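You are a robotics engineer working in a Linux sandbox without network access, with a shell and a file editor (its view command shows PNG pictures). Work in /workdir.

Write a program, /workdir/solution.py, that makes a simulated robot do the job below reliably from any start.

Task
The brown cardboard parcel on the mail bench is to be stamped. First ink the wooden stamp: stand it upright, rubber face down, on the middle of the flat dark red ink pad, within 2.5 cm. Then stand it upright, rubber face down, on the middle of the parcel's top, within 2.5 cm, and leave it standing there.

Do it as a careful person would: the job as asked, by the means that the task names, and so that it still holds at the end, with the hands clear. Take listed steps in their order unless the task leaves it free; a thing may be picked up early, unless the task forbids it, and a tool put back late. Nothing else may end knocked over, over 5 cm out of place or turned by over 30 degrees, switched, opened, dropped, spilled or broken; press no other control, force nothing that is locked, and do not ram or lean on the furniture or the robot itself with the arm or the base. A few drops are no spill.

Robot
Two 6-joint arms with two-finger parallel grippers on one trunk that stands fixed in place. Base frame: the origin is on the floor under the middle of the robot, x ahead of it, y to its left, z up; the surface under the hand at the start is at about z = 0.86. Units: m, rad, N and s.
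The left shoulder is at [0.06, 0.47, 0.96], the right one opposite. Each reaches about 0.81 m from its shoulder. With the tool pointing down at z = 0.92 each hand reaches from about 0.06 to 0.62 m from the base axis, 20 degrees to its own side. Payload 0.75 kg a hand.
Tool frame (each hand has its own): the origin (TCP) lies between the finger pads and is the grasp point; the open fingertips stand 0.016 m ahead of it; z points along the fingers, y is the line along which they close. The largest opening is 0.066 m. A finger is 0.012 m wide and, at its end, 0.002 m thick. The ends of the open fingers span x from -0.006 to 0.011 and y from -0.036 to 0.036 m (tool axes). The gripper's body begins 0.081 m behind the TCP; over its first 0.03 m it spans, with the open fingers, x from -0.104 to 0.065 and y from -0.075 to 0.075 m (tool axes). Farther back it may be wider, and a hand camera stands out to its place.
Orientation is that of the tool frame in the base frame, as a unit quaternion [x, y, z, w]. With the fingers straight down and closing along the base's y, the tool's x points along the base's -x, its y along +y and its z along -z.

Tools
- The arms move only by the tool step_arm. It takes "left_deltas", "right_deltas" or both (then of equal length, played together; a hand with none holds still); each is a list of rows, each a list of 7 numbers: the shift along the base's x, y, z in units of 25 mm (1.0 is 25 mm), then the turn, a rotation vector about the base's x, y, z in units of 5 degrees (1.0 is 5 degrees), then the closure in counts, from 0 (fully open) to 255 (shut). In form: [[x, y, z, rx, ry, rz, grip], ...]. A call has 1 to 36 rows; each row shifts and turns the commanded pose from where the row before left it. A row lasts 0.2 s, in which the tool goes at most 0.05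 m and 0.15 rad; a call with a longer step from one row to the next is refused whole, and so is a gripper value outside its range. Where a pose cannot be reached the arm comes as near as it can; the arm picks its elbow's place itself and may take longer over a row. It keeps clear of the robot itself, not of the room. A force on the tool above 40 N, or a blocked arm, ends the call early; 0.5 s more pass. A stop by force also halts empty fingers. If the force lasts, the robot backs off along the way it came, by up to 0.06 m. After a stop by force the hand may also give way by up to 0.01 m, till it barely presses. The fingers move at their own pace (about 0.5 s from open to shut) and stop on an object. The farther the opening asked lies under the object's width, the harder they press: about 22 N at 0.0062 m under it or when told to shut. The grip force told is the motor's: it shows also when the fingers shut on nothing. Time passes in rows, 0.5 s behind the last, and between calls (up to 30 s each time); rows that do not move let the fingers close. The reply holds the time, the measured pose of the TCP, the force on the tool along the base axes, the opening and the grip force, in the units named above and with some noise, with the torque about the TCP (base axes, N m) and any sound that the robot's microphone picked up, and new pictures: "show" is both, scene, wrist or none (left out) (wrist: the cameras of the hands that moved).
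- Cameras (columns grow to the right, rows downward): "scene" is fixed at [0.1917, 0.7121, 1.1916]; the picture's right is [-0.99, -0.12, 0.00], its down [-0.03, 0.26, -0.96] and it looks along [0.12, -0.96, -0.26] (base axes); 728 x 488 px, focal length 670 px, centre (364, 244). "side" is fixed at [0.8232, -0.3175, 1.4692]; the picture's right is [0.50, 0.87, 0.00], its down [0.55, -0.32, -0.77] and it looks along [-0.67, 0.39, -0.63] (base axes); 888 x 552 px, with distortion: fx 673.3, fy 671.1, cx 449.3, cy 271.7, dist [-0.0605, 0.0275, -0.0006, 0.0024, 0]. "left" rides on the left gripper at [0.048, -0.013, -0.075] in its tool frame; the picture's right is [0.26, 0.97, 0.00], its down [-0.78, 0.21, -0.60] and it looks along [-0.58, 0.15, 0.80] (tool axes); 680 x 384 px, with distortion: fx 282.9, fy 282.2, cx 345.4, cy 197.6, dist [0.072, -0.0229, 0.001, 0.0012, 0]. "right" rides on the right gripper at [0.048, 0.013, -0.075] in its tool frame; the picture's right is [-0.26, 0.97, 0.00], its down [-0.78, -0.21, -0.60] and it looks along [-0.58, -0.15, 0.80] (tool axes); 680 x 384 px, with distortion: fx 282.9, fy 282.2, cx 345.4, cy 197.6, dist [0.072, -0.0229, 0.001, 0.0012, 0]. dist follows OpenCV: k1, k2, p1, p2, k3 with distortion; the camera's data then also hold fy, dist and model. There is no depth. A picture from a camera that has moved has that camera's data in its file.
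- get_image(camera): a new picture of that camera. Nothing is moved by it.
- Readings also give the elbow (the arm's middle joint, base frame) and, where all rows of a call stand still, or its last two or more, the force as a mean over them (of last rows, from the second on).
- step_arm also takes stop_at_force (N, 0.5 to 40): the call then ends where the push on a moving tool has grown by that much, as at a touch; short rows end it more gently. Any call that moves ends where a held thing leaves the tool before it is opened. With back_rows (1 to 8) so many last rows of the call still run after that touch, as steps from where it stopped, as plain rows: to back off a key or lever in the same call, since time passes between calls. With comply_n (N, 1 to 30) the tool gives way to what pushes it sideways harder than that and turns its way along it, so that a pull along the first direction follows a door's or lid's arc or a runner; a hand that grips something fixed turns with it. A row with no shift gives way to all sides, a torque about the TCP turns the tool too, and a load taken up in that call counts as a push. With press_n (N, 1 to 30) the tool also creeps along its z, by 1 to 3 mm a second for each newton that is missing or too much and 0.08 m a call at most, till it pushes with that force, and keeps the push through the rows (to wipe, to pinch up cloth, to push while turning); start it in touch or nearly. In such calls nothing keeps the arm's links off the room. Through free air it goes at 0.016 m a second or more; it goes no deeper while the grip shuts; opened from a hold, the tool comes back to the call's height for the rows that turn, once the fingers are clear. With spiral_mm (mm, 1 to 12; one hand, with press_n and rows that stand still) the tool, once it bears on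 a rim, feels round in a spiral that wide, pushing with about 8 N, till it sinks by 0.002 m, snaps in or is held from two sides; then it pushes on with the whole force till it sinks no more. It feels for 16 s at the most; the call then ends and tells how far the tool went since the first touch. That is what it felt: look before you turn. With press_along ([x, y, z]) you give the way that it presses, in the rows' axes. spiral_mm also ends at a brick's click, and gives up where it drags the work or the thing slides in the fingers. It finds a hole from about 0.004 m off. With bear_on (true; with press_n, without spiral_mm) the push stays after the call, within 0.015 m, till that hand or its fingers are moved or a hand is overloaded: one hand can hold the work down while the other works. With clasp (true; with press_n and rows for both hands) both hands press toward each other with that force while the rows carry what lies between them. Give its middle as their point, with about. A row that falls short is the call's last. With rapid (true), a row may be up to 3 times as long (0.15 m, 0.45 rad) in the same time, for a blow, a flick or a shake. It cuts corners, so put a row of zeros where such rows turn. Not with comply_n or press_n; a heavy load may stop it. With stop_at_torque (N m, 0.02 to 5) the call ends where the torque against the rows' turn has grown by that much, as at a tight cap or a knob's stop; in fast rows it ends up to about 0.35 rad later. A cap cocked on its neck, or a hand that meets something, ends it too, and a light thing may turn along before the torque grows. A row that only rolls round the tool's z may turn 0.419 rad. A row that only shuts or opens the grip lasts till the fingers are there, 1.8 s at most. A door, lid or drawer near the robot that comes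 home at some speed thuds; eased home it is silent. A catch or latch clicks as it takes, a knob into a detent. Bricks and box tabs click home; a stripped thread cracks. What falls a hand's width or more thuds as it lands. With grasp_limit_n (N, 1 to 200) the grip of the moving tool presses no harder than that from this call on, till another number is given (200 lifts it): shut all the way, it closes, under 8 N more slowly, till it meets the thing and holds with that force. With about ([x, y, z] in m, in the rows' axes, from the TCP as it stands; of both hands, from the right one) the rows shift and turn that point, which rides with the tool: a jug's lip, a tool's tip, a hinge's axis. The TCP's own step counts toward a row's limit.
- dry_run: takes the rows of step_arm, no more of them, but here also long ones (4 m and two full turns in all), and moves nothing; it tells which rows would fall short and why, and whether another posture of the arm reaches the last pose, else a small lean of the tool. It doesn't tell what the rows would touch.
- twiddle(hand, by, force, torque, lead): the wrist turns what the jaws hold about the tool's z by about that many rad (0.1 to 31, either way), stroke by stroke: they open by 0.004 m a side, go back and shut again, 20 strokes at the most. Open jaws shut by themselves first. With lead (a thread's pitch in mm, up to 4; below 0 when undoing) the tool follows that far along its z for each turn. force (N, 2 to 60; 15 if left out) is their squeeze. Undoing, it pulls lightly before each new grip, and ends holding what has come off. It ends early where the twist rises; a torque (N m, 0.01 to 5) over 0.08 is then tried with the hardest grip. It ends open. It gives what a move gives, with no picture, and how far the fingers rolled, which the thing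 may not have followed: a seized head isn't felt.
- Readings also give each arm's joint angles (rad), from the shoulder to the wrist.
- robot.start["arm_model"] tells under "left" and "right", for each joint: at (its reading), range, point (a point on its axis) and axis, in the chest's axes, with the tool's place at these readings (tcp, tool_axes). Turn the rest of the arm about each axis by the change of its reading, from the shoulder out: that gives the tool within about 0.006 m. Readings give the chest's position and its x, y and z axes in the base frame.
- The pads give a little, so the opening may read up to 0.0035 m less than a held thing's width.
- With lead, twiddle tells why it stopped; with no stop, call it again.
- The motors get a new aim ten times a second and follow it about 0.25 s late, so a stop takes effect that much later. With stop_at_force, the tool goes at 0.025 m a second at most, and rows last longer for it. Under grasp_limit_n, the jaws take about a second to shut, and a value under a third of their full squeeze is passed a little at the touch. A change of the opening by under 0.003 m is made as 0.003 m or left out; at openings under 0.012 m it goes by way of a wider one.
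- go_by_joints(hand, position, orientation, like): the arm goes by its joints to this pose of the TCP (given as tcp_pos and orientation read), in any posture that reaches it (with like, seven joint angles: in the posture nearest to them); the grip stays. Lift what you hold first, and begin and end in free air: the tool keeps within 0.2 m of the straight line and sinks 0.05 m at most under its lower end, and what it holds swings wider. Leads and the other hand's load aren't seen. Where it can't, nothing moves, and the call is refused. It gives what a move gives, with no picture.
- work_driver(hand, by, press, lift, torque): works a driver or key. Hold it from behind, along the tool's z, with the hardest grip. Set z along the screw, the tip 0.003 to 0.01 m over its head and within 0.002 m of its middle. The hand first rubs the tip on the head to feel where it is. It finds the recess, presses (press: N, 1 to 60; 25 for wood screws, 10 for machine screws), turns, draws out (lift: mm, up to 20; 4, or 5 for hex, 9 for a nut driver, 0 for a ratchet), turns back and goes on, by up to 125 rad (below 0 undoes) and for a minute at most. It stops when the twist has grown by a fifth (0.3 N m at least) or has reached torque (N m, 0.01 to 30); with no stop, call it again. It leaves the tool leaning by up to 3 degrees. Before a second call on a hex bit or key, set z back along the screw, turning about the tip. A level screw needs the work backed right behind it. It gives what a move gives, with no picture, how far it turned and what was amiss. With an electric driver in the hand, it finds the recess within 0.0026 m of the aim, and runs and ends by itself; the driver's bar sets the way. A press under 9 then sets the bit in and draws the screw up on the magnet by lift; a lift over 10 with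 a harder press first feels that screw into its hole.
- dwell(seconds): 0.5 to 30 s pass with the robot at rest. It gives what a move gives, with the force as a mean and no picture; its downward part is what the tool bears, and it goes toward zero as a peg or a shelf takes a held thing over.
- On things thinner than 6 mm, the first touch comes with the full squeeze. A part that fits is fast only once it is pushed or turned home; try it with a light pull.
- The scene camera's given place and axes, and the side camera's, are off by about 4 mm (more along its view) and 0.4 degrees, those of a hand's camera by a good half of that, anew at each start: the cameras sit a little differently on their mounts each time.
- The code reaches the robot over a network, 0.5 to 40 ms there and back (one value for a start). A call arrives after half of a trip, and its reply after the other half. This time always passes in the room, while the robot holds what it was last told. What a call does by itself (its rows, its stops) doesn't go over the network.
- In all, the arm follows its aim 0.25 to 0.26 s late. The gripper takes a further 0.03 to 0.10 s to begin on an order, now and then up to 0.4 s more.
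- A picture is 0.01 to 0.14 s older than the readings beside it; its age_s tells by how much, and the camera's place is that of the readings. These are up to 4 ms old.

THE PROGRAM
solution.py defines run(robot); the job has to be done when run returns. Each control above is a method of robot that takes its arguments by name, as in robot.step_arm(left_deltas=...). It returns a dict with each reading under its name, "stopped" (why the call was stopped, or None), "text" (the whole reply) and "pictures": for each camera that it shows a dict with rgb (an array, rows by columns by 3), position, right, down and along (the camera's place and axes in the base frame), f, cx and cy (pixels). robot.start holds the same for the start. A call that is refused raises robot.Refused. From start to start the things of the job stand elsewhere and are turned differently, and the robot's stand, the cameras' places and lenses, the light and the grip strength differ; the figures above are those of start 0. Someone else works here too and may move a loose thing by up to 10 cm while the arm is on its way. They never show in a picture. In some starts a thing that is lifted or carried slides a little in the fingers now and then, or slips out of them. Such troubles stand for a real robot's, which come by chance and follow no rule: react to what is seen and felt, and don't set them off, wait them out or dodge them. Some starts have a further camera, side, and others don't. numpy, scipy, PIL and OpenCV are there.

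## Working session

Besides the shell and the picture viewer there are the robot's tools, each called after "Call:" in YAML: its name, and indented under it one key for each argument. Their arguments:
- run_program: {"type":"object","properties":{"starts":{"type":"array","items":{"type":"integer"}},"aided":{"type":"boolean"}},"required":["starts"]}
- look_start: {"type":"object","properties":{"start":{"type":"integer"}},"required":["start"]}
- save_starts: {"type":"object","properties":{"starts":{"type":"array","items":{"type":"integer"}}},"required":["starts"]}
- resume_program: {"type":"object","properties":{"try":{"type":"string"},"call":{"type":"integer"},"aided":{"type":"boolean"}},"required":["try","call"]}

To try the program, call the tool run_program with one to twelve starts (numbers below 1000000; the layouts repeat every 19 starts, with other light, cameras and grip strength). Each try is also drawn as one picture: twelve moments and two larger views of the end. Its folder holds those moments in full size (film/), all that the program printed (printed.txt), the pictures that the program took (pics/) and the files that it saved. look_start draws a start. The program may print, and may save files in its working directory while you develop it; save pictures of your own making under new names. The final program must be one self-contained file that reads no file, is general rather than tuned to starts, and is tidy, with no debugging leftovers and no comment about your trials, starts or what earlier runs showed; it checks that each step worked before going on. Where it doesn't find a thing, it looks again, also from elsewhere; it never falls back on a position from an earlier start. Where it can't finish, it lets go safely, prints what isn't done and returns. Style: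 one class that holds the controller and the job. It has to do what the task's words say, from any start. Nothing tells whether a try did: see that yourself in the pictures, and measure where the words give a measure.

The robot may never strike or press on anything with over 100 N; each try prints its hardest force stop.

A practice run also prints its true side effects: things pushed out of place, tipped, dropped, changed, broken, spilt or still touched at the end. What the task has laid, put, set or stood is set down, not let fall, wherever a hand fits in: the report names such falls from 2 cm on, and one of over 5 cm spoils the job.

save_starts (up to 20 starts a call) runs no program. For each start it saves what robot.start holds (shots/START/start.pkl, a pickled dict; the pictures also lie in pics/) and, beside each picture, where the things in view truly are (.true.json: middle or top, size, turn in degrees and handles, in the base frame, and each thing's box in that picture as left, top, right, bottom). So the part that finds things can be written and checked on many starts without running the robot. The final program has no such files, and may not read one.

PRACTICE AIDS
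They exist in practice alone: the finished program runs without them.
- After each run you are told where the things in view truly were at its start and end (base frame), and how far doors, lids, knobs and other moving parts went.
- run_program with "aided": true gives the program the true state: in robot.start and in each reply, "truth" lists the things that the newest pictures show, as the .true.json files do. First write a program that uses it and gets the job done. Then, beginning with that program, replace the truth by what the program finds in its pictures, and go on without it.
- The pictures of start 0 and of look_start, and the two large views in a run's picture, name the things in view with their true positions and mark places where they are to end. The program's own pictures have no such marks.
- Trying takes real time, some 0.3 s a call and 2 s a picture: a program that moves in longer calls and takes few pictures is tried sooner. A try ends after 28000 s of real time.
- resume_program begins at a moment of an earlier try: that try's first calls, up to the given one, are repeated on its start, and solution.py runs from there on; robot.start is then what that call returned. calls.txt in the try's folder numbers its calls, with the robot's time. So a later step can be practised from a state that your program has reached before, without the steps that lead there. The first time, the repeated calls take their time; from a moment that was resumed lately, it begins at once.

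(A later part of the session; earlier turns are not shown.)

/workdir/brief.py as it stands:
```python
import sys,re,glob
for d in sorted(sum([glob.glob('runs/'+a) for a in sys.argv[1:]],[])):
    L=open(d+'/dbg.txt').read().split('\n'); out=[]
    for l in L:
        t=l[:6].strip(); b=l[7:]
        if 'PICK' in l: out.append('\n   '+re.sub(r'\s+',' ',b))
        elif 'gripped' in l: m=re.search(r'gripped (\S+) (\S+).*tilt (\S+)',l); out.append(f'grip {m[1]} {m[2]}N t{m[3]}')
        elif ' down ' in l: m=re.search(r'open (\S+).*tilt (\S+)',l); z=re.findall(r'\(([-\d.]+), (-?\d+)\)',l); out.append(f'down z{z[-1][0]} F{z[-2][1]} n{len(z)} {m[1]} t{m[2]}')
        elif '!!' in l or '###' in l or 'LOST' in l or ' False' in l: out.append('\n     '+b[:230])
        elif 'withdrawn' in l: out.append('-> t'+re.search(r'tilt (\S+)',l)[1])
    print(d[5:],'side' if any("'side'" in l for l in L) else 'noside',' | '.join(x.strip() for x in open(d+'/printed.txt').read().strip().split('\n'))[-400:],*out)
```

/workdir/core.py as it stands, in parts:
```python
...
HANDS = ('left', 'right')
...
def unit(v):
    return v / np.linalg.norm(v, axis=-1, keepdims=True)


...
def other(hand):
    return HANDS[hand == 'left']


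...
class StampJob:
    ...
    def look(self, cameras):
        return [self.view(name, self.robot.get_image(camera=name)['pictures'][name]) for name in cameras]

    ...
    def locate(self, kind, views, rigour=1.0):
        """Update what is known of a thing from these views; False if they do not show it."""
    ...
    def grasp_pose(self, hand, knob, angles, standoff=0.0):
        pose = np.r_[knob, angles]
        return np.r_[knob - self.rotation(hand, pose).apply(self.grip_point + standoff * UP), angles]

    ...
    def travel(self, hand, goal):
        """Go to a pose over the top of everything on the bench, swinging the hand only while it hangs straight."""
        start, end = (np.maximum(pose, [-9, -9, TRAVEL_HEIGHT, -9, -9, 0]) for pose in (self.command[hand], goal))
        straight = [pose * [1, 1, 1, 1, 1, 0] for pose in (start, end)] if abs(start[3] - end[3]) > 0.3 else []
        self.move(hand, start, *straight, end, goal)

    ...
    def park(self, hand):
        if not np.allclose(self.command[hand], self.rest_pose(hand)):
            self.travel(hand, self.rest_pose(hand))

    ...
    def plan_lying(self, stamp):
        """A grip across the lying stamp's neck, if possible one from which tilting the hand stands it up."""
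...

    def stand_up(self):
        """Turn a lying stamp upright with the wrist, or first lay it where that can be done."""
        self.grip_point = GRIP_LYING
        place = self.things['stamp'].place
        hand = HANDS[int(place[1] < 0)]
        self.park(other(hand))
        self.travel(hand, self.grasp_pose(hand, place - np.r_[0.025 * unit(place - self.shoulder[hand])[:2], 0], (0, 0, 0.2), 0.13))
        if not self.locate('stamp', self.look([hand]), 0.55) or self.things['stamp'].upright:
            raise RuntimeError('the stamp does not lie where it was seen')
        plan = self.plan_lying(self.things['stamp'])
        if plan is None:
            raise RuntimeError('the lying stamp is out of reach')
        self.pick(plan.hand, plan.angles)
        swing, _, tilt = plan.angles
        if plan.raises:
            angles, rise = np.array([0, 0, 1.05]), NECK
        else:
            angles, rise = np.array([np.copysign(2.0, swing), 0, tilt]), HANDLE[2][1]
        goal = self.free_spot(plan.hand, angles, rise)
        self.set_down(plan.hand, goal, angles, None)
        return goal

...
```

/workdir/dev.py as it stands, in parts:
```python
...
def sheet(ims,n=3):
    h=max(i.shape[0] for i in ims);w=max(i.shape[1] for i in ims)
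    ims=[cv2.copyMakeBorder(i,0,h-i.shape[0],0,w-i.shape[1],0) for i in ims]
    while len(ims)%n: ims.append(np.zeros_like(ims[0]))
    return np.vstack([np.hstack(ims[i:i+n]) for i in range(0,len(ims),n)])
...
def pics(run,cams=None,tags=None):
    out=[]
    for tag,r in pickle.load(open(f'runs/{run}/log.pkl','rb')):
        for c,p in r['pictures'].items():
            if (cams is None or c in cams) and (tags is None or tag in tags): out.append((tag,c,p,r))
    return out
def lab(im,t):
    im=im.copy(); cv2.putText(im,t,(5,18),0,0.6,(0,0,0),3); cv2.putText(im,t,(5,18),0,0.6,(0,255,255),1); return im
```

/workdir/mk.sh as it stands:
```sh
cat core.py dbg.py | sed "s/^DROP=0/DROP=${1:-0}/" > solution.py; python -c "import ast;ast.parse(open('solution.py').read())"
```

```bash
cd /workdir && sh mk.sh 12 && grep -n "^DROP" solution.py
```

```text
905:DROP=12
```

Call:
run_program:
  starts: [43,28,33,35,45]
  aided: true

```text
start 43: the program ran to its end; ended at 377 s after 242 calls; force stops 0; side effects: none; picture: runs/016_start43/film.png
truly, at the start (base frame, m): paid stamp middle [0.495, -0.018, 0.896], turned -90.0 degrees; ink pad middle [0.331, 0.135, 0.866], turned -53.0 degrees; parcel middle [0.454, -0.183, 0.895], turned -109.0 degrees; colored pencil middle [0.57, -0.3, 0.864], turned -90.0 degrees; gadget drawer middle [0.436, -0.215, 0.735], slid to 0.0 (shut 0.0, open 0.336); stationery drawer middle [0.436, 0.195, 0.735], slid to 0.0 (shut 0.0, open 0.336); colored pencil middle [0.61, -0.3, 0.864], turned -90.0 degrees; plastic card middle [0.565, 0.26, 0.861], turned -90.0 degrees; dog tracker middle [0.63, 0.16, 0.87], turned -10.0 degrees; pencil sharpener crank middle [0.62, -0.41, 0.952], turned to 0.0 degrees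 (shut 0.0, open 360.0); letter middle [0.68, -0.13, 0.861], turned -88.0 degrees
truly, at the end (base frame, m): paid stamp middle [0.455, -0.183, 0.966], turned 100.0 degrees; ink pad middle [0.331, 0.135, 0.866], turned -53.0 degrees; parcel middle [0.454, -0.183, 0.895], turned -109.0 degrees; nickel coin middle [0.559, 0.37, 0.861], turned 123.0 degrees; dime coin middle [0.56, 0.426, 0.861], turned 68.0 degrees; pencil sharpener crank middle [0.62, -0.41, 0.952], turned to 0.0 degrees (shut 0.0, open 360.0); quarter coin middle [0.562, 0.459, 0.861], turned -90.0 degrees; plastic card middle [0.565, 0.26, 0.861], turned -90.0 degrees; colored pencil middle [0.57, -0.3, 0.864], turned -90.0 degrees; quarter coin middle [0.565, 0.507, 0.861], turned 67.0 degrees; colored pencil middle [0.61, -0.3, 0.864], turned -90.0 degrees
truly, parts that move: gadget drawer slides from 0 (shut) to 336 (open) mm: 0 at the start, 0 to 0 on the way, 0 at the end; stationery drawer slides from 0 (shut) to 336 (open) mm: 0 at the start, 0 to 0 on the way, 0 at the end; pencil sharpener crank turns from 0 (shut) to 360 (open) degrees: 0 at the start, 0 to 0 on the way, 0 at the end; weather radio crank turns from 0 (shut) to 360 (open) degrees: 0 at the start, 0 to 0 on the way, 0 at the end
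pad true offset [0, -7] t 70.7
Setback: the stamp slipped out of the fingers
pad true offset [1, -3] t 288.5
parcel true offset [1, 0] t 361.3
Done: the inked stamp stands on the middle of the parcel.

start 28: the program ran to its end; ended at 415 s after 228 calls; force stops 2, the hardest at 40 N; side effects: none; picture: runs/016_start28/film.png
truly, at the start (base frame, m): paid stamp middle [0.495, 0.007, 0.896], turned -90.0 degrees; ink pad middle [0.301, 0.187, 0.866], turned -158.0 degrees; parcel middle [0.398, -0.136, 0.895], turned -172.0 degrees; plastic card middle [0.515, 0.26, 0.861], turned -90.0 degrees; stationery drawer middle [0.386, 0.195, 0.735], slid to 0.0 (shut 0.0, open 0.336); dog tracker middle [0.58, 0.16, 0.87], turned -10.0 degrees; colored pencil middle [0.52, -0.3, 0.864], turned -90.0 degrees; gadget drawer middle [0.386, -0.215, 0.735], slid to 0.0 (shut 0.0, open 0.336); plastic card middle [0.59, 0.26, 0.861], turned -91.0 degrees; phone middle [0.63, 0.07, 0.865], turned -82.0 degrees; colored pencil middle [0.56, -0.3, 0.864], turned -90.0 degrees; letter middle [0.63, -0.13, 0.861], turned -88.0 degrees
truly, at the end (base frame, m): paid stamp middle [0.392, -0.146, 0.966], turned 49.0 degrees; ink pad middle [0.301, 0.187, 0.866], turned -158.0 degrees; parcel middle [0.395, -0.147, 0.895], turned -178.0 degrees; pencil sharpener crank middle [0.57, -0.41, 0.952], turned to 0.0 degrees (shut 0.0, open 360.0); colored pencil middle [0.52, -0.3, 0.864], turned -90.0 degrees; plastic card middle [0.515, 0.26, 0.861], turned -90.0 degrees; colored pencil middle [0.56, -0.3, 0.864], turned -90.0 degrees; plastic card middle [0.59, 0.26, 0.861], turned -91.0 degrees; gadget drawer middle [0.386, -0.215, 0.735],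 slid to 0.0 (shut 0.0, open 0.336); stationery drawer middle [0.386, 0.195, 0.735], slid to 0.0 (shut 0.0, open 0.336)
truly, parts that move: stationery drawer slides from 0 (shut) to 336 (open) mm: 0 at the start, 0 to 0 on the way, 0 at the end; gadget drawer slides from 0 (shut) to 336 (open) mm: 0 at the start, 0 to 0 on the way, 0 at the end; pencil sharpener crank turns from 0 (shut) to 360 (open) degrees: 0 at the start, 0 to 0 on the way, 0 at the end; weather radio crank turns from 0 (shut) to 360 (open) degrees: 0 at the start, 0 to 0 on the way, 0 at the end; weather radio switch slides from 0 (shut) to 32 (open) mm: 0 at the start, 0 to 0 on the way, 0 at the end
Setback: the stamp slipped out of the fingers
Setback: the stamp does not lie where it was seen
Setback: the stamp does not lie where it was seen
Setback: the stamp does not lie where it was seen
pad true offset [0, -3] t 329.3
parcel true offset [-3, 1] t 400.5
Done: the inked stamp stands on the middle of the parcel.

start 33: the program ran to its end; ended at 234 s after 154 calls; force stops 0; side effects: none; picture: runs/016_start33/film.png
truly, at the start (base frame, m): paid stamp middle [0.299, -0.008, 0.896], turned -90.0 degrees; ink pad middle [0.399, 0.236, 0.866], turned -7.0 degrees; parcel middle [0.423, -0.024, 0.895], turned 63.0 degrees; plastic card middle [0.515, 0.26, 0.861], turned -90.0 degrees; nickel coin middle [0.509, 0.37, 0.861], turned 123.0 degrees; colored pencil middle [0.52, -0.3, 0.864], turned -90.0 degrees; dog tracker middle [0.58, 0.16, 0.87], turned -10.0 degrees; letter middle [0.63, -0.13, 0.861], turned -88.0 degrees; dime coin middle [0.51, 0.426, 0.861], turned 68.0 degrees; phone middle [0.63, 0.07, 0.865], turned -82.0 degrees; plastic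 card middle [0.59, 0.26, 0.861], turned -91.0 degrees; colored pencil middle [0.56, -0.3, 0.864], turned -90.0 degrees; quarter coin middle [0.512, 0.459, 0.861], turned -90.0 degrees
truly, at the end (base frame, m): paid stamp middle [0.422, -0.024, 0.966], turned -91.0 degrees; ink pad middle [0.399, 0.236, 0.866], turned -7.0 degrees; parcel middle [0.423, -0.024, 0.895], turned 63.0 degrees; pencil sharpener crank middle [0.57, -0.41, 0.952], turned to 0.0 degrees (shut 0.0, open 360.0); nickel coin middle [0.509, 0.37, 0.861], turned 123.0 degrees; dime coin middle [0.51, 0.426, 0.861], turned 68.0 degrees; quarter coin middle [0.512, 0.459, 0.861], turned -90.0 degrees; colored pencil middle [0.52, -0.3, 0.864], turned -90.0 degrees; plastic card middle [0.515, 0.26, 0.861], turned -90.0 degrees; quarter coin middle [0.516, 0.506, 0.861], turned 67.0 degrees; colored pencil middle [0.56, -0.3, 0.864], turned -90.0 degrees; penny coin middle [0.577, 0.426, 0.861], turned 119.0 degrees; quarter coin middle [0.574, 0.464, 0.861], turned 1.0 degrees; penny coin middle [0.577, 0.508, 0.861], turned 45.0 degrees; plastic card middle [0.59, 0.26, 0.861], turned -91.0 degrees; gadget drawer middle [0.386, -0.215, 0.735], slid to 0.0 (shut 0.0, open 0.336)
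truly, parts that move: pencil sharpener crank turns from 0 (shut) to 360 (open) degrees: 0 at the start, 0 to 0 on the way, 0 at the end; coin counter clear button slides from 0 (shut) to 2 (open) mm: -0 at the start, -0 to -0 on the way, -0 at the end; gadget drawer slides from 0 (shut) to 336 (open) mm: 0 at the start, 0 to 0 on the way, 0 at the end; stationery drawer slides from 0 (shut) to 336 (open) mm: 0 at the start, 0 to 0 on the way, 0 at the end; weather radio crank turns from 0 (shut) to 360 (open) degrees: 0 at the start, 0 to 0 on the way, 0 at the end; weather radio switch slides from 0 (shut) to 32 (open) mm: 0 at the start, 0 to 0 on the way, 0 at the end
pad true offset [0, 5] t 75.2
Setback: the stamp slipped out of the fingers
parcel true offset [-1, 0] t 215.8
Done: the inked stamp stands on the middle of the parcel.

start 35: the program ran to its end; ended at 310 s after 194 calls; force stops 0; side effects: none; picture: runs/016_start35/film.png
truly, at the start (base frame, m): paid stamp middle [0.306, 0.015, 0.896], turned -90.0 degrees; ink pad middle [0.413, 0.293, 0.866], turned 171.0 degrees; parcel middle [0.412, -0.135, 0.895], turned 13.0 degrees; plastic card middle [0.515, 0.26, 0.861], turned -90.0 degrees; dog tracker middle [0.58, 0.16, 0.87], turned -10.0 degrees; nickel coin middle [0.509, 0.37, 0.861], turned 123.0 degrees; plastic card middle [0.59, 0.26, 0.861], turned -91.0 degrees; dime coin middle [0.51, 0.426, 0.861], turned 68.0 degrees; phone middle [0.63, 0.07, 0.865], turned -82.0 degrees; gadget drawer middle [0.386, -0.215, 0.735], slid to 0.0 (shut 0.0, open 0.336); colored pencil middle [0.52, -0.3, 0.864], turned -90.0 degrees; quarter coin middle [0.512, 0.459, 0.861], turned -90.0 degrees; letter middle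 [0.63, -0.13, 0.861], turned -88.0 degrees; penny coin middle [0.577, 0.426, 0.861], turned 119.0 degrees; colored pencil middle [0.56, -0.3, 0.864], turned -90.0 degrees; quarter coin middle [0.515, 0.507, 0.861], turned 67.0 degrees
truly, at the end (base frame, m): paid stamp middle [0.411, -0.134, 0.966], turned 71.0 degrees; ink pad middle [0.412, 0.292, 0.866], turned 171.0 degrees; parcel middle [0.412, -0.135, 0.895], turned 13.0 degrees; pencil sharpener crank middle [0.57, -0.41, 0.952], turned to 0.0 degrees (shut 0.0, open 360.0); nickel coin middle [0.509, 0.37, 0.861], turned 123.0 degrees; dime coin middle [0.51, 0.426, 0.861], turned 68.0 degrees; quarter coin middle [0.512, 0.459, 0.861], turned -90.0 degrees; colored pencil middle [0.52, -0.3, 0.864], turned -90.0 degrees; plastic card middle [0.515, 0.26, 0.861], turned -90.0 degrees; quarter coin middle [0.515, 0.507, 0.861], turned 67.0 degrees; colored pencil middle [0.56, -0.3, 0.864], turned -90.0 degrees; penny coin middle [0.577, 0.426, 0.861], turned 119.0 degrees; quarter coin middle [0.574, 0.464, 0.861], turned 1.0 degrees; penny coin middle [0.577, 0.508, 0.861], turned 45.0 degrees; plastic card middle [0.59, 0.26, 0.861], turned -91.0 degrees; gadget drawer middle [0.386, -0.215, 0.735], slid to 0.0 (shut 0.0, open 0.336)
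truly, parts that move: gadget drawer slides from 0 (shut) to 336 (open) mm: 0 at the start, 0 to 0 on the way, 0 at the end; pencil sharpener crank turns from 0 (shut) to 360 (open) degrees: 0 at the start, 0 to 0 on the way, 0 at the end; stationery drawer slides from 0 (shut) to 336 (open) mm: 0 at the start, 0 to 0 on the way, 0 at the end; weather radio crank turns from 0 (shut) to 360 (open) degrees: 0 at the start, 0 to 0 on the way, 0 at the end; coin counter clear button slides from 0 (shut) to 2 (open) mm: -0 at the start, -0 to -0 on the way, -0 at the end; weather radio switch slides from 0 (shut) to 32 (open) mm: 0 at the start, 0 to 0 on the way, 0 at the end; left key safe wheel turns from 0 (shut) to 324 (open) degrees: 0 at the start, 0 to 0 on the way, 0 at the end; middle key safe wheel turns from 0 (shut) to 324 (open) degrees: 0 at the start, 0 to 0 on the way, 0 at the end
Setback: the stamp slipped out of the fingers
pad true offset [2, -1] t 213.2
parcel true offset [-1, 1] t 295.0
Done: the inked stamp stands on the middle of the parcel.

start 45: the program ran to its end; ended at 362 s after 227 calls; force stops 0; side effects: none; picture: runs/016_start45/film.png
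truly, at the start (base frame, m): paid stamp middle [0.412, 0.045, 0.896], turned -90.0 degrees; ink pad middle [0.295, 0.208, 0.866], turned -7.0 degrees; parcel middle [0.395, -0.22, 0.895], turned -113.0 degrees; plastic card middle [0.515, 0.26, 0.861], turned -90.0 degrees; dog tracker middle [0.58, 0.16, 0.87], turned -10.0 degrees; colored pencil middle [0.52, -0.3, 0.864], turned -90.0 degrees; colored pencil middle [0.56, -0.3, 0.864], turned -90.0 degrees; plastic card middle [0.59, 0.26, 0.861], turned -91.0 degrees; letter middle [0.63, -0.13, 0.861], turned -88.0 degrees; nickel coin middle [0.509, 0.37, 0.861], turned 123.0 degrees; phone middle [0.63, 0.07, 0.865], turned -82.0 degrees
truly, at the end (base frame, m): paid stamp middle [0.396, -0.217, 0.966], turned 53.0 degrees; ink pad middle [0.295, 0.207, 0.866], turned -7.0 degrees; parcel middle [0.396, -0.22, 0.895], turned -112.0 degrees; pencil sharpener crank middle [0.57, -0.41, 0.952], turned to 0.0 degrees (shut 0.0, open 360.0); nickel coin middle [0.509, 0.37, 0.861], turned 123.0 degrees; dime coin middle [0.51, 0.426, 0.861], turned 68.0 degrees; quarter coin middle [0.512, 0.459, 0.861], turned -90.0 degrees; colored pencil middle [0.52, -0.3, 0.864], turned -90.0 degrees; plastic card middle [0.515, 0.26, 0.861], turned -90.0 degrees; quarter coin middle [0.516, 0.506, 0.861], turned 67.0 degrees; colored pencil middle [0.56, -0.3, 0.864], turned -90.0 degrees; penny coin middle [0.577, 0.426, 0.861], turned 119.0 degrees; quarter coin middle [0.574, 0.464, 0.861], turned 1.0 degrees; penny coin middle [0.577, 0.508, 0.861], turned 45.0 degrees; plastic card middle [0.59, 0.26, 0.861], turned -91.0 degrees; gadget drawer middle [0.386, -0.215, 0.735], slid to 0.0 (shut 0.0, open 0.336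)
truly, parts that move: pencil sharpener crank turns from 0 (shut) to 360 (open) degrees: 0 at the start, 0 to 0 on the way, 0 at the end; weather radio crank turns from 0 (shut) to 360 (open) degrees: 0 at the start, 0 to 0 on the way, 0 at the end; stationery drawer slides from 0 (shut) to 336 (open) mm: 0 at the start, 0 to 0 on the way, 0 at the end; gadget drawer slides from 0 (shut) to 336 (open) mm: 0 at the start, 0 to 0 on the way, 0 at the end
pad true offset [1, 2] t 64.0
Setback: the stamp slipped out of the fingers
pad true offset [0, 2] t 277.2
parcel true offset [0, 3] t 347.9
Done: the inked stamp stands on the middle of the parcel.
```

```bash
cd /workdir && python brief.py '016_*' | grep -v locate | cut -c1-330 | head -70
```

```text
016_start28 noside Setback: the stamp slipped out of the fingers | Setback: the stamp does not lie where it was seen | Setback: the stamp does not lie where it was seen | Setback: the stamp does not lie where it was seen | pad true offset [0, -3] t 329.3 | parcel true offset [-3, 1] t 400.5 | Done: the inked stamp stands on the 
     #0 ### MODE 2 
   #2 PICK left [ 0. 0. 30.] grip 0.0254 22.3N t2 
     #21 !! ['heard: thud'] 
     #22 ### TESTDROP stamp [426, -39, 876] tilt 108 yaw 85.0 -> t108 
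     #38 ### STANDUP axis [-0.11 -0.95 -0.29] stamp [426, -39, 876] tilt 108 yaw 85.0 
     #50 ### STANDUP axis [ 0.27 -0.9  -0.34] stamp [426, -39, 876] tilt 108 yaw 85.0 
     #62 ### STANDUP axis [ 0.27 -0.9  -0.35] stamp [426, -39, 876] tilt 108 yaw 85.0 
     #74 ### STANDUP axis [-0.1  -0.95 -0.3 ] stamp [426, -39, 876] tilt 108 yaw 85.0 
   #77 PICK right [-146. 0. -16.] 
     #91 ### MOVED parcel [0.398, -0.137, 0.895] [0.395, -0.145, 0.895] -173.0 -177.0 grip 0.017 22.5N t109 down z6.6 F10 n12 0.0168 t31 -> t0 
   #125 PICK left [0. 0. 8.] grip 0.0264 21.5N t1 
   #175 PICK right [ 0. 0. 44.] grip 0.0252 21.7N t3 
     #194 !! ['stopped in row 4 (right hand): the force on the tool passed its limit at 40 N (the readings are from after the stop); the commanded pose is now the measured one'] 
     #195 !! ['stopped in row 4 (right hand): the force on the tool passed its limit at 40 N (the readings are from after the stop); the commanded pose is now the measured one'] down z1.0 F10 n10 0.025 t3 -> t0
016_start33 side pad true offset [0, 5] t 75.2 | Setback: the stamp slipped out of the fingers | parcel true offset [-1, 0] t 215.8 | Done: the inked stamp stands on the middle of the parcel. 
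     #0 ### MODE 1 
   #2 PICK left [0. 0. 8.] grip 0.0248 32.9N t1 down z3.1 F14 n8 0.0248 t1 -> t0 
   #55 PICK left [ 0. 0. 26.] grip 0.0246 32.4N t0 
     #78 ### TESTDROP stamp [431, 53, 988] tilt 0 yaw -87.0 -> t0 
   #91 PICK left [ 0. 0. 26.] grip 0.0244 32.9N t1 down z0.8 F11 n12 0.0244 t0 -> t0
016_start35 noside Setback: the stamp slipped out of the fingers | pad true offset [2, -1] t 213.2 | parcel true offset [-1, 1] t 295.0 | Done: the inked stamp stands on the middle of the parcel. 
     #0 ### MODE 2 
   #2 PICK left [0. 0. 8.] grip 0.0245 33.1N t2 
     #28 !! ['heard: thud'] 
     #29 ### TESTDROP stamp [420, -3, 876] tilt 108 yaw 101.0 -> t108 
     #41 ### STANDUP axis [ 0.29 -0.9  -0.32] stamp [420, -3, 876] tilt 108 yaw 101.0 
   #44 PICK right [-130. 0. -16.] grip 0.0116 33.1N t107 down z1.3 F14 n13 0.0116 t27 -> t0 
   #82 PICK left [0. 0. 8.] grip 0.0241 32.9N t1 
   #127 PICK left [ 0. 0. 56.] grip 0.0245 33.4N t2 down z-1.6 F10 n20 0.0235 t0 -> t0
016_start43 noside pad true offset [0, -7] t 70.7 | Setback: the stamp slipped out of the fingers | pad true offset [1, -3] t 288.5 | parcel true offset [1, 0] t 361.3 | Done: the inked stamp stands on the middle of the parcel. 
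     #0 ### MODE 1 
   #2 PICK left [ 0. 0. 30.] grip 0.0248 32.8N t0 down z-1.2 F10 n10 0.0244 t2 -> t0 
   #53 PICK right [ 0. 0. 30.] grip 0.0274 33.2N t2 
     #77 !! ['heard: thud'] 
     #78 ### TESTDROP stamp [466, 67, 876] tilt 108 yaw 75.0 -> t108 
     #90 ### STANDUP axis [ 0.35  0.76 -0.55] stamp [466, 67, 876] tilt 108 yaw 75.0 
   #93 PICK left [122. 0. -28.] grip 0.0152 33.3N t109 down z8.2 F14 n13 0.0107 t24 -> t0 
   #137 PICK left [0. 0. 8.] grip 0.0244 32.7N t1 down z0.9 F12 n9 0.0241 t3 -> t0 
   #185 PICK right [ 0. 0. 32.] grip 0.027 33.1N t0 down z1.1 F11 n14 0.0266 t6 -> t0
016_start45 noside pad true offset [1, 2] t 64.0 | Setback: the stamp slipped out of the fingers | pad true offset [0, 2] t 277.2 | parcel true offset [0, 3] t 347.9 | Done: the inked stamp stands on the middle of the parcel. 
     #0 ### MODE 1 
   #2 PICK left [0. 0. 8.] grip 0.0255 32.8N t0 down z-1.7 F17 n10 0.0258 t2 -> t0 
   #48 PICK right [ 0. 0. 50.] grip 0.026 32.8N t0 
     #69 !! ['heard: thud'] 
     #70 ### TESTDROP stamp [228, -108, 876] tilt 108 yaw 71.0 -> t108 
     #83 ### STANDUP axis [-0.28 -0.92 -0.29] stamp [228, -108, 876] tilt 108 yaw 71.0 
   #86 PICK right [-169. 0. -28.] grip 0.0308 33.4N t109 down z5.9 F11 n11 0.0308 t26 -> t0 
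   #121 PICK left [0. 0. 8.] grip 0.0258 33.0N t0 down z-2.0 F17 n12 0.0258 t0 -> t0 
   #175 PICK right [ 0. 0. 50.] grip 0.0258 32.7N t0 down z-1.4 F13 n11 0.0255 t0 -> t0
```

```bash
cd /workdir && cut -c1-260 runs/016_start28/dbg.txt | sed -n '14,110p'
```

```text
  36.3 #19   bring [420, 78, 1020] err [0, 1, -5] lag [2, 0, -29] open 0.0254 true-read [1, 0, -2] 1013] tilt 1 yaw -91.0
  40.7 #21 !! ['heard: thud']
  42.9 #22 ### TESTDROP stamp [426, -39, 876] tilt 108 yaw 85.0
  43.8 #23   bring [419, 78, 1023] err [-1, 1, -2] lag [2, 0, -23] open 0.0 true-read [8, -118, -145] 876] tilt 108 yaw 85.0
  43.8 #23 RECOVER stamp [426, -39, 876] tilt 108 yaw 85.0
  50.1 #26   withdrawn stamp [426, -39, 876] tilt 108 yaw 85.0
  62.4 #34 SURVEY stamp [426, -39, 876] tilt 108 yaw 85.0
  62.4 #34   locate pad True [304, 182, 872] err [3, -5, 0] ev 0.63 [('scene', 0.47), ('left', 0.54)]  
  62.4 #34   locate parcel True [407, -144, 930] err [9, -7, 0] ev 0.46 [('scene', 0.47), ('right', 0.44)]  
  62.4 #34   locate stamp False
  73.2 #38   locate stamp True [438, -82, 874] err [12, -43, -2] ev 1.03 [('scene', 0.64), ('left', 0.69), ('left', 0.48), ('right', 0.8)] None False
  73.2 #38 ### STANDUP axis [-0.11 -0.95 -0.29] stamp [426, -39, 876] tilt 108 yaw 85.0
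  87.4 #41   locate stamp False
  87.4 #41 RECOVER stamp [426, -39, 876] tilt 108 yaw 85.0
  91.9 #42   withdrawn stamp [426, -39, 876] tilt 108 yaw 85.0
 103.8 #50 SURVEY stamp [426, -39, 876] tilt 108 yaw 85.0
 103.8 #50   locate pad True [311, 183, 872] err [10, -4, 0] ev 0.28 [('scene', 0.46)]  
 103.8 #50   locate parcel True [403, -142, 930] err [5, -5, 0] ev 0.72 [('scene', 0.47), ('left', 0.42), ('right', 0.51)]  
 103.8 #50   locate stamp True [430, -68, 874] err [4, -29, -2] ev 0.50 [('scene', 0.64), ('left', 0.62)] None False
 103.8 #50 ### STANDUP axis [ 0.27 -0.9  -0.34] stamp [426, -39, 876] tilt 108 yaw 85.0
 118.8 #53   locate stamp False
 118.8 #53 RECOVER stamp [426, -39, 876] tilt 108 yaw 85.0
 123.2 #54   withdrawn stamp [426, -39, 876] tilt 108 yaw 85.0
 135.3 #62 SURVEY stamp [426, -39, 876] tilt 108 yaw 85.0
 135.3 #62   locate pad True [311, 183, 872] err [10, -4, 0] ev 0.28 [('scene', 0.46)]  
 135.3 #62   locate parcel True [403, -142, 930] err [5, -5, 0] ev 0.71 [('scene', 0.47), ('left', 0.4), ('right', 0.52)]  
 135.3 #62   locate stamp True [429, -67, 874] err [3, -28, -2] ev 0.49 [('scene', 0.63), ('left', 0.62)] None False
 135.3 #62 ### STANDUP axis [ 0.27 -0.9  -0.35] stamp [426, -39, 876] tilt 108 yaw 85.0
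 150.7 #65   locate stamp False
 150.7 #65 RECOVER stamp [426, -39, 876] tilt 108 yaw 85.0
 155.1 #66   withdrawn stamp [426, -39, 876] tilt 108 yaw 85.0
 167.2 #74 SURVEY stamp [426, -39, 876] tilt 108 yaw 85.0
 167.2 #74   locate pad True [311, 183, 872] err [10, -4, 0] ev 0.28 [('scene', 0.46)]  
 167.2 #74   locate parcel True [404, -142, 930] err [6, -5, 0] ev 0.72 [('scene', 0.47), ('left', 0.41), ('right', 0.52)]  
 167.2 #74   locate stamp True [415, -53, 874] err [-11, -14, -2] ev 0.38 [('scene', 0.64), ('left', 0.64)] None False
 167.2 #74 ### STANDUP axis [-0.1  -0.95 -0.3 ] stamp [426, -39, 876] tilt 108 yaw 85.0
 182.8 #77   locate stamp True [431, -64, 874] err [5, -25, -2] ev 0.18 [('right', 0.54)] None False
 182.8 #77 PICK right [-146.    0.  -16.]
 195.9 #80   knob right tool [-23.  -10.9  88.1] moved [-12, -2, 2] vs true [-7, -27, 0] lag [-1, 0, -6] sc 0.71
 202.1 #86   knob right tool [-19.9   1.6  65.5] moved [1, 0, -2] vs true [-6, -27, -1] lag [-2, -1, -22] sc 0.69
 205.3 #89   knob right tool [-22.9   0.8  37.5] moved [1, 0, 0] vs true [-5, -27, -2] lag [1, -3, -3] sc 0.64
 207.8 #91 ### MOVED parcel [0.398, -0.137, 0.895] [0.395, -0.145, 0.895] -173.0 -177.0
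 211.0 #94   knob right tool [-26.1  -1.2   8.7] moved [0, -3, -5] vs true [-5, -29, -7] lag [-4, -3, -8] sc 0.55
 216.5 #100   knob right tool [-22.5   0.7   5.3] moved [0, 0, 0] vs true [-5, -29, -7] lag [-4, -3, -14] sc 0.54
 219.1 #101   gripped 0.017 22.5 stamp [423, -39, 876] tilt 109 yaw 79.0
 222.5 #102   bring [423, -45, 1023] err [3, 3, -7] lag [-1, 0, -20] open 0.017 true-read [0, 6, -1] 015] tilt 108 yaw 80.0
 237.1 #106   bring [320, 60, 1023] err [-1, 0, 0] lag [1, -1, -33] open 0.0168 true-read [-10, 1, 24] 1047] tilt 34 yaw 65.0
 241.1 #108   bring [320, 60, 918] err [0, 0, 0] lag [0, -2, -4] open 0.0168 true-read [-10, 1, 25]  943] tilt 31 yaw 65.0
 250.6 #118   down [(54.1, 6), (25.0, 6), (21.0, 6), (18.2, 5), (15.3, 6), (12.7, 6), (10.0, 6), (7.0, 6), (7.1, 8), (7.0, 9), (6.6, 10), (6.6, 6)] open 0.0168 stamp [310, 62, 925] tilt 31 yaw 65.0
 255.7 #120   withdrawn stamp [299, 41, 918] tilt 0 yaw 64.0
 262.8 #125 SURVEY stamp [299, 41, 918] tilt 0 yaw 64.0
 262.8 #125   locate pad True [307, 181, 872] err [6, -6, 0] ev 0.80 [('scene', 0.46), ('left', 0.49), ('right', 0.42)]  
 262.8 #125   locate parcel True [402, -155, 930] err [7, -8, 0] ev 0.73 [('scene', 0.5), ('left', 0.48), ('right', 0.43)]  
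 262.8 #125   locate stamp True [305, 35, 918] err [6, -6, 0] ev 1.46 [('scene', 0.84), ('left', 0.86), ('right', 0.89)] None True
 262.8 #125 PICK left [0. 0. 8.]
 278.6 #128   knob left tool [ 3.1 -8.6 62.4] moved [-12, 2, 4] vs true [-6, -3, 4] lag [-1, 0, -19] sc 0.79
 279.9 #130   knob left tool [ 0.3 -0.6 56.7] moved [0, 1, 0] vs true [-7, -3, 3] lag [0, 0, -19] sc 0.81
 283.6 #134   knob left tool [ 2.1  2.8 28.6] moved [2, 2, 0] vs true [-5, -1, 3] lag [0, 1, -2] sc 0.79
 288.6 #139   knob left tool [ 2.5  1.4 -2.3] moved [2, 1, -1] vs true [-3, 0, 2] lag [-1, 4, -7] sc 0.81
 290.8 #140   gripped 0.0264 21.5 stamp [296, 40, 919] tilt 1 yaw 64.0
 290.8 #141   locate parcel False
 294.0 #143   bring [294, 40, 965] err [0, -1, -1] lag [-2, 2, -25] open 0.0264 true-read [3, 2, -3] , 961] tilt 2 yaw 64.0
 297.4 #146   bring [301, 110, 965] err [0, 1, 1] lag [0, 1, -16] open 0.0264 true-read [3, 2, -4] , 962] tilt 1 yaw 69.0
 299.0 #147   bring [307, 181, 965] err [0, -3, 3] lag [0, -2, -13] open 0.0264 true-read [3, 2, -4] , 964] tilt 1 yaw 75.0
 303.4 #150   locate pad True [311, 183, 872] err [10, -4, 0] ev 0.36 [('scene', 0.41), ('right', 0.33)]  
 303.4 #150   offset pad [9, -6, 36] true [9, -7, 34] guess [0, -2, 38] [('scene', 0.74), ('right', 0.55)] stamp [310, 180, 964] tilt 1 yaw 75.0
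 305.2 #151   bring [298, 184, 954] err [1, 1, 2] lag [1, 0, -12] open 0.0264 true-read [3, 2, -4] , 952] tilt 1 yaw 75.0
 305.2 #153   locate pad True [311, 183, 872] err [10, -4, 0] ev 0.32 [('scene', 0.33), ('right', 0.36)]  
 305.2 #153   offset pad [1, 1, 23] true [1, 0, 22] guess [1, 1, 24] [('scene', 0.74), ('right', 0.53)] stamp [302, 187, 952] tilt 1 yaw 75.0
 318.5 #166   down [(20.8, 2), (18.4, 2), (17.9, 2), (16.5, 4), (13.6, 4), (13.0, 4), (11.4, 5), (10.0, 7), (6.8, 7), (3.8, 7), (1.1, 10), (0.9, 13), (0.9, 2)] open 0.0264 stamp [300, 184, 930] tilt 0 yaw 74.0
 318.5 #168   locate pad True [311, 183, 872] err [10, -4, 0] ev 0.31 [('scene', 0.34), ('right', 0.34)]  
 318.5 #168   offset pad [-1, -2, 1] true [-1, -3, 0] guess [1, -1, 1] [('scene', 0.71), ('right', 0.49)] stamp [300, 184, 930] tilt 0 yaw 74.0
 324.2 #170   withdrawn stamp [301, 184, 930] tilt 0 yaw 74.0
 329.3 #175 SURVEY stamp [301, 184, 930] tilt 0 yaw 74.0
 329.3 #175   locate pad True [307, 180, 872] err [6, -7, 0] ev 0.58 [('scene', 0.35), ('left', 0.45), ('right', 0.35)]  
 329.3 #175   locate parcel True [411, -161, 930] err [16, -14, 0] ev 0.37 [('scene', 0.5), ('left', 0.33)]  
 329.3 #175   locate stamp True [306, 180, 930] err [5, -4, 0] ev 1.37 [('scene', 0.87), ('left', 0.79), ('right', 0.85)] pad True
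 329.3 #175   offset pad [-1, -1, 0] true [0, -3, 0] guess [-1, 0, 0] [('scene', 0.87), ('left', 0.79), ('right', 0.85)] stamp [301, 184, 930] tilt 0 yaw 74.0
 329.3 #175   offset pad [-1, -1, 0] true [0, -3, 0] guess [-1, 0, 0] [('scene', 0.87), ('left', 0.79), ('right', 0.85)] stamp [301, 184, 930] tilt 0 yaw 74.0
 329.3 #175 PICK right [ 0.  0. 44.]
 342.9 #178   knob right tool [-4.4 -1.6 80.2] moved [2, -4, -3] vs true [6, -8, -3] lag [0, -3, -10] sc 0.83
 348.2 #182   knob right tool [-2.4 -0.9 59.3] moved [2, 2, -1] vs true [8, -6, -4] lag [-1, -1, -39] sc 0.85
 354.1 #188   knob right tool [-0.2  1.  27.9] moved [0, 1, 0] vs true [9, -5, -4] lag [1, -3, -13] sc 0.82
 356.1 #190   knob right tool [ 1.5  0.5 -1.9] moved [1, 2, 0] vs true [9, -4, -4] lag [1, -3, -13] sc 0.75
 358.4 #191   gripped 0.0252 21.7 stamp [302, 184, 931] tilt 3 yaw 75.0
 361.0 #192   bring [310, 179, 1023] err [-1, -1, -2] lag [1, -1, -14] open 0.0252 true-read [-7, 5, 3]  1024] tilt 3 yaw 74.0
 363.1 #194 !! ['stopped in row 4 (right hand): the force on the tool passed its limit at 40 N (the readings are from after the stop); the commanded pose is now the measured one']
 364.3 #195 !! ['stopped in row 4 (right hand): the force on the tool passed its limit at 40 N (the readings are from after the stop); the commanded pose is now the measured one']
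 367.4 #196   bring [360, 9, 1023] err [-1, 6, -1] lag [0, 5, -15] open 0.0252 true-read [-6, 5, 3]  1025] tilt 3 yaw 64.0
 371.1 #198   bring [411, -161, 1023] err [0, -1, 5] lag [0, 3, -1] open 0.0252 true-read [-4, 5, 4]  1032] tilt 3 yaw 47.0
 375.3 #201   locate parcel True [400, -151, 930] err [5, -4, 0] ev 0.50 [('scene', 0.51), ('left', 0.44)]  
 375.3 #201   offset parcel [12, -9, 44] true [12, -10, 43] guess [0, -1, 40] [('scene', 0.46), ('left', 0.53)] stamp [407, -157, 1031] tilt 3 yaw 47.0
 378.6 #203   bring [399, -153, 1006] err [0, 0, 2] lag [1, 1, 9] open 0.0252 true-read [-5, 6, 3]  1011] tilt 4 yaw 49.0
 378.6 #205   locate parcel True [401, -151, 930] err [6, -4, 0] ev 0.42 [('scene', 0.47), ('left', 0.4)]  
 378.6 #205   offset parcel [0, 0, 24] true [-1, 0, 23] guess [0, 0, 24] [('scene', 0.35), ('left', 0.44)] stamp [394, -147, 1011] tilt 4 yaw 49.0
 389.1 #215   down [(21.5, 8), (17.7, 7), (15.2, 7), (11.4, 7), (8.3, 7), (5.4, 6), (2.6, 6), (2.0, 10), (1.6, 10), (1.0, 4)] open 0.025 stamp [393, -147, 988] tilt 3 yaw 49.0
 389.1 #217   locate parcel True [400, -151, 930] err [5, -4, 0] ev 0.42 [('scene', 0.46), ('left', 0.41)]  
```

```bash
cd /workdir && ls runs/016_start28/pics | head -50 | tr '\n' ' '; cat dev.py | head -60; cat mont.py
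```

```text
000_left.json 000_left.png 000_right.json 000_right.png 000_scene.json 000_scene.png 000_side.json 000_side.png 005_left.json 005_left.png 007_left.json 007_left.png 012_left.json 012_left.png 016_left.json 016_left.png 019_scene.json 019_scene.png 040_scene.json 040_scene.png 041_left.json 041_left.png 042_right.json 042_right.png 046_left.json 046_left.png 047_right.json 047_right.png 051_right.json 051_right.png 061_scene.json 061_scene.png 062_left.json 062_left.png 063_right.json 063_right.png 067_right.json 067_right.png 076_scene.json 076_scene.png 077_left.json 077_left.png 078_right.json 078_right.png 082_right.json 082_right.png 091_scene.json 091_scene.png 092_left.json 092_left.png import numpy as np, cv2, pickle
from scipy.spatial.transform import Rotation as Ro
def camK(p):
    K=np.array([[p['f'],0,p['cx']],[0,p.get('fy',p['f']),p['cy']],[0,0,1.]])
    return K,np.array(p.get('dist',np.zeros(5)),float)
def camR(p):
    M=np.array([p['right'],p['down'],p['along']]); u,_,vt=np.linalg.svd(M); return u@vt
def proj(p,X):
    K,d=camK(p); Y=(np.atleast_2d(X)-p['position'])@camR(p).T
    uv=cv2.projectPoints(Y,np.zeros(3),np.zeros(3),K,d)[0][:,0]
    uv[(Y[:,2]<0.01)|(np.hypot(Y[:,0],Y[:,1])>1.7*Y[:,2])]=np.nan
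    return uv
def boxedges(c,size,yaw,n=10):
    R=Ro.from_euler('z',yaw,degrees=True).as_matrix()
    V=np.array([[i,j,k] for i in(-1,1) for j in(-1,1) for k in(-1,1)])
    E=[]
    for a in range(8):
        for b in range(a+1,8):
            if np.abs(V[a]-V[b]).sum()==2:
                E.append(np.linspace(V[a],V[b],n)*np.array(size)/2@R.T+c)
    return E
def draw(p,truth,scale=1):
    im=cv2.resize(p['rgb'][...,::-1],None,fx=scale,fy=scale,interpolation=cv2.INTER_CUBIC).copy()
    for t in truth:
        if t['name'] in('paid stamp','ink pad','parcel'):
            for e in boxedges(np.array(t['centre']),t['size'],t['yaw']):
                uv=proj(p,e); uv=uv[~np.isnan(uv[:,0])]
                if len(uv)>1: cv2.polylines(im,[np.int32(uv*scale*8)],False,(0,255,0),1,cv2.LINE_AA,3)
    return im
def sheet(ims,n=3):
    h=max(i.shape[0] for i in ims);w=max(i.shape[1] for i in ims)
    ims=[cv2.copyMakeBorder(i,0,h-i.shape[0],0,w-i.shape[1],0) for i in ims]
    while len(ims)%n: ims.append(np.zeros_like(ims[0]))
    return np.vstack([np.hstack(ims[i:i+n]) for i in range(0,len(ims),n)])
import json,glob
def shot(s):
    d=pickle.load(open(f'shots/{s}/start.pkl','rb')); th={}
    for f in glob.glob(f'shots/{s}/pics/*.true.json'):
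        for t in json.load(open(f))['things']: th.setdefault(t['name'],t)
    return d,list(th.values())
def pics(run,cams=None,tags=None):
    out=[]
    for tag,r in pickle.load(open(f'runs/{run}/log.pkl','rb')):
        for c,p in r['pictures'].items():
            if (cams is None or c in cams) and (tags is None or tag in tags): out.append((tag,c,p,r))
    return out
def lab(im,t):
    im=im.copy(); cv2.putText(im,t,(5,18),0,0.6,(0,0,0),3); cv2.putText(im,t,(5,18),0,0.6,(0,255,255),1); return im
import pickle,sys,cv2,numpy as np
cam=sys.argv[1]; ss=[int(a) for a in sys.argv[3:]]
ims=[]
for s in ss:
    d=pickle.load(open(f'shots/{s}/start.pkl','rb'))
    if cam in d['pictures']:
        im=cv2.resize(d['pictures'][cam]['rgb'][...,::-1],(500,320),interpolation=cv2.INTER_AREA)
    else: im=np.zeros((320,500,3),np.uint8)
    im=im.copy();cv2.putText(im,str(s),(5,20),0,0.7,(0,255,0),2);ims.append(im)
while len(ims)%4: ims.append(np.zeros_like(ims[0]))
cv2.imwrite(sys.argv[2],np.vstack([np.hstack(ims[i:i+4]) for i in range(0,len(ims),4)]))
```

```bash
cd /workdir && python -c "
from dev import *
P=[x for x in pics('016_start28') if x[3]['n'] in (41,53,65,77)]
print([(x[1],x[3]['n']) for x in P])
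cv2.imwrite('tmp/o.png',sheet([lab(x[2]['rgb'][...,::-1],x[1]+str(x[3]['n'])) for x in P],2))
"
```

```text
[('right', 41), ('right', 53), ('right', 65), ('right', 77)]
```

View /workdir/tmp/o.png

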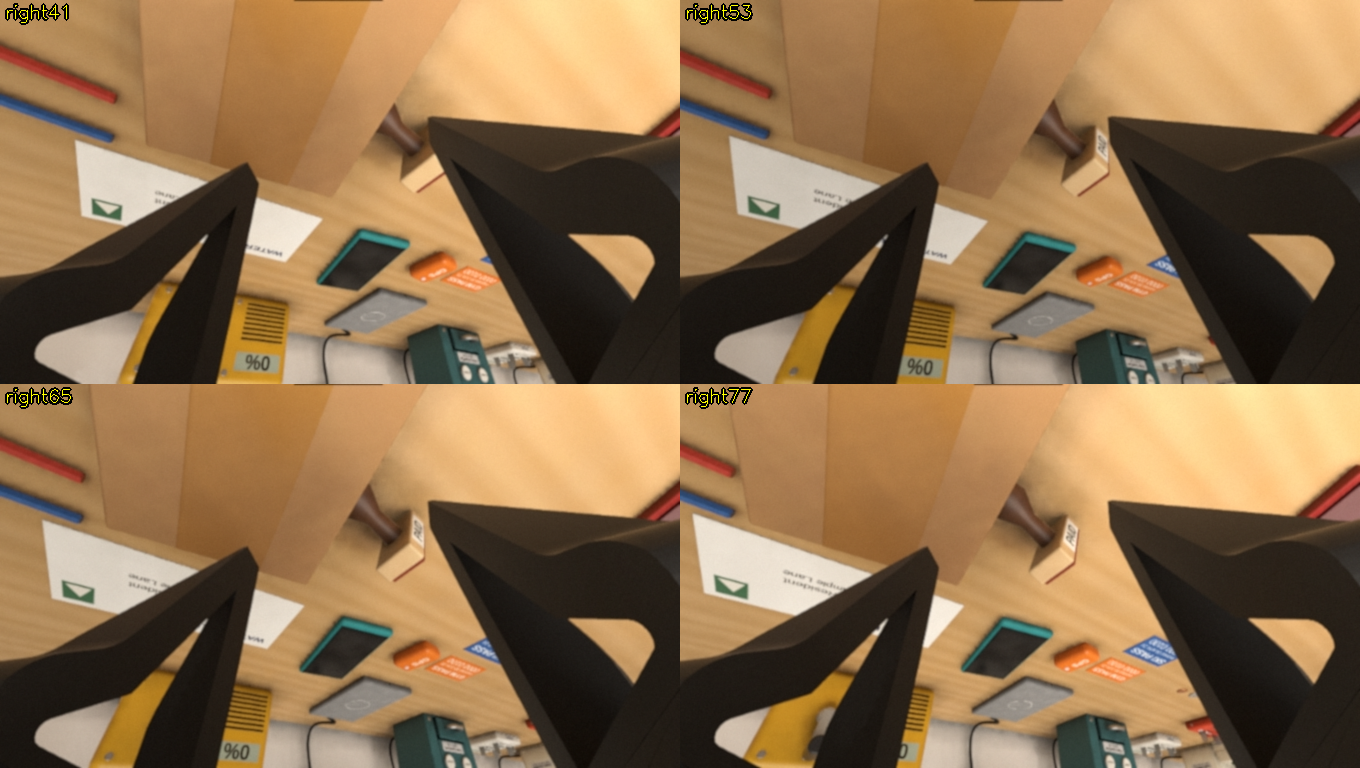

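```bash
cd /workdir && cp core.py core_v5.py && python - <<'E'
s=open('core.py').read()
old=s[s.index("        place = self.things['stamp'].place\n        hand = HANDS[int(place[1] < 0)]"):s.index("        plan = self.plan_lying(self.things['stamp'])")]
new='''        place = self.things['stamp'].place
        nearer = HANDS[int(place[1] < 0)]
        if not any(self.inspect(hand, place) for hand in (nearer, other(nearer))) or self.things['stamp'].upright:
            raise RuntimeError('the stamp does not lie where it was seen')
'''
s=s.replace(old,new)
s=s.replace('''    def stand_up(self):
''','''    def inspect(self, hand, place):
        """Find the stamp again from close above this place."""
        outward = np.r_[unit(place - self.shoulder[hand])[:2], 0]
        self.park(other(hand))
        self.travel(hand, self.grasp_pose(hand, place - 0.025 * outward, (0, 0, 0.2), 0.13))
        return self.locate('stamp', self.look([hand]), 0.55)

    def stand_up(self):
''')
open('core.py','w').write(s)
E
diff core_v5.py core.py; awk '{ if (length($0)>125) print NR": "length($0) }' core.py | tr '\n' ' '; sh mk.sh 12
```

```text
710a711,717
>     def inspect(self, hand, place):
>         """Find the stamp again from close above this place."""
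>         outward = np.r_[unit(place - self.shoulder[hand])[:2], 0]
>         self.park(other(hand))
>         self.travel(hand, self.grasp_pose(hand, place - 0.025 * outward, (0, 0, 0.2), 0.13))
>         return self.locate('stamp', self.look([hand]), 0.55)
> 
715,718c722,723
<         hand = HANDS[int(place[1] < 0)]
<         self.park(other(hand))
<         self.travel(hand, self.grasp_pose(hand, place - np.r_[0.025 * unit(place - self.shoulder[hand])[:2], 0], (0, 0, 0.2), 0.13))
<         if not self.locate('stamp', self.look([hand]), 0.55) or self.things['stamp'].upright:
---
>         nearer = HANDS[int(place[1] < 0)]
>         if not any(self.inspect(hand, place) for hand in (nearer, other(nearer))) or self.things['stamp'].upright:
30: 128 246: 126 263: 126 424: 129 427: 133 554: 132 609: 128 812: 136 
```

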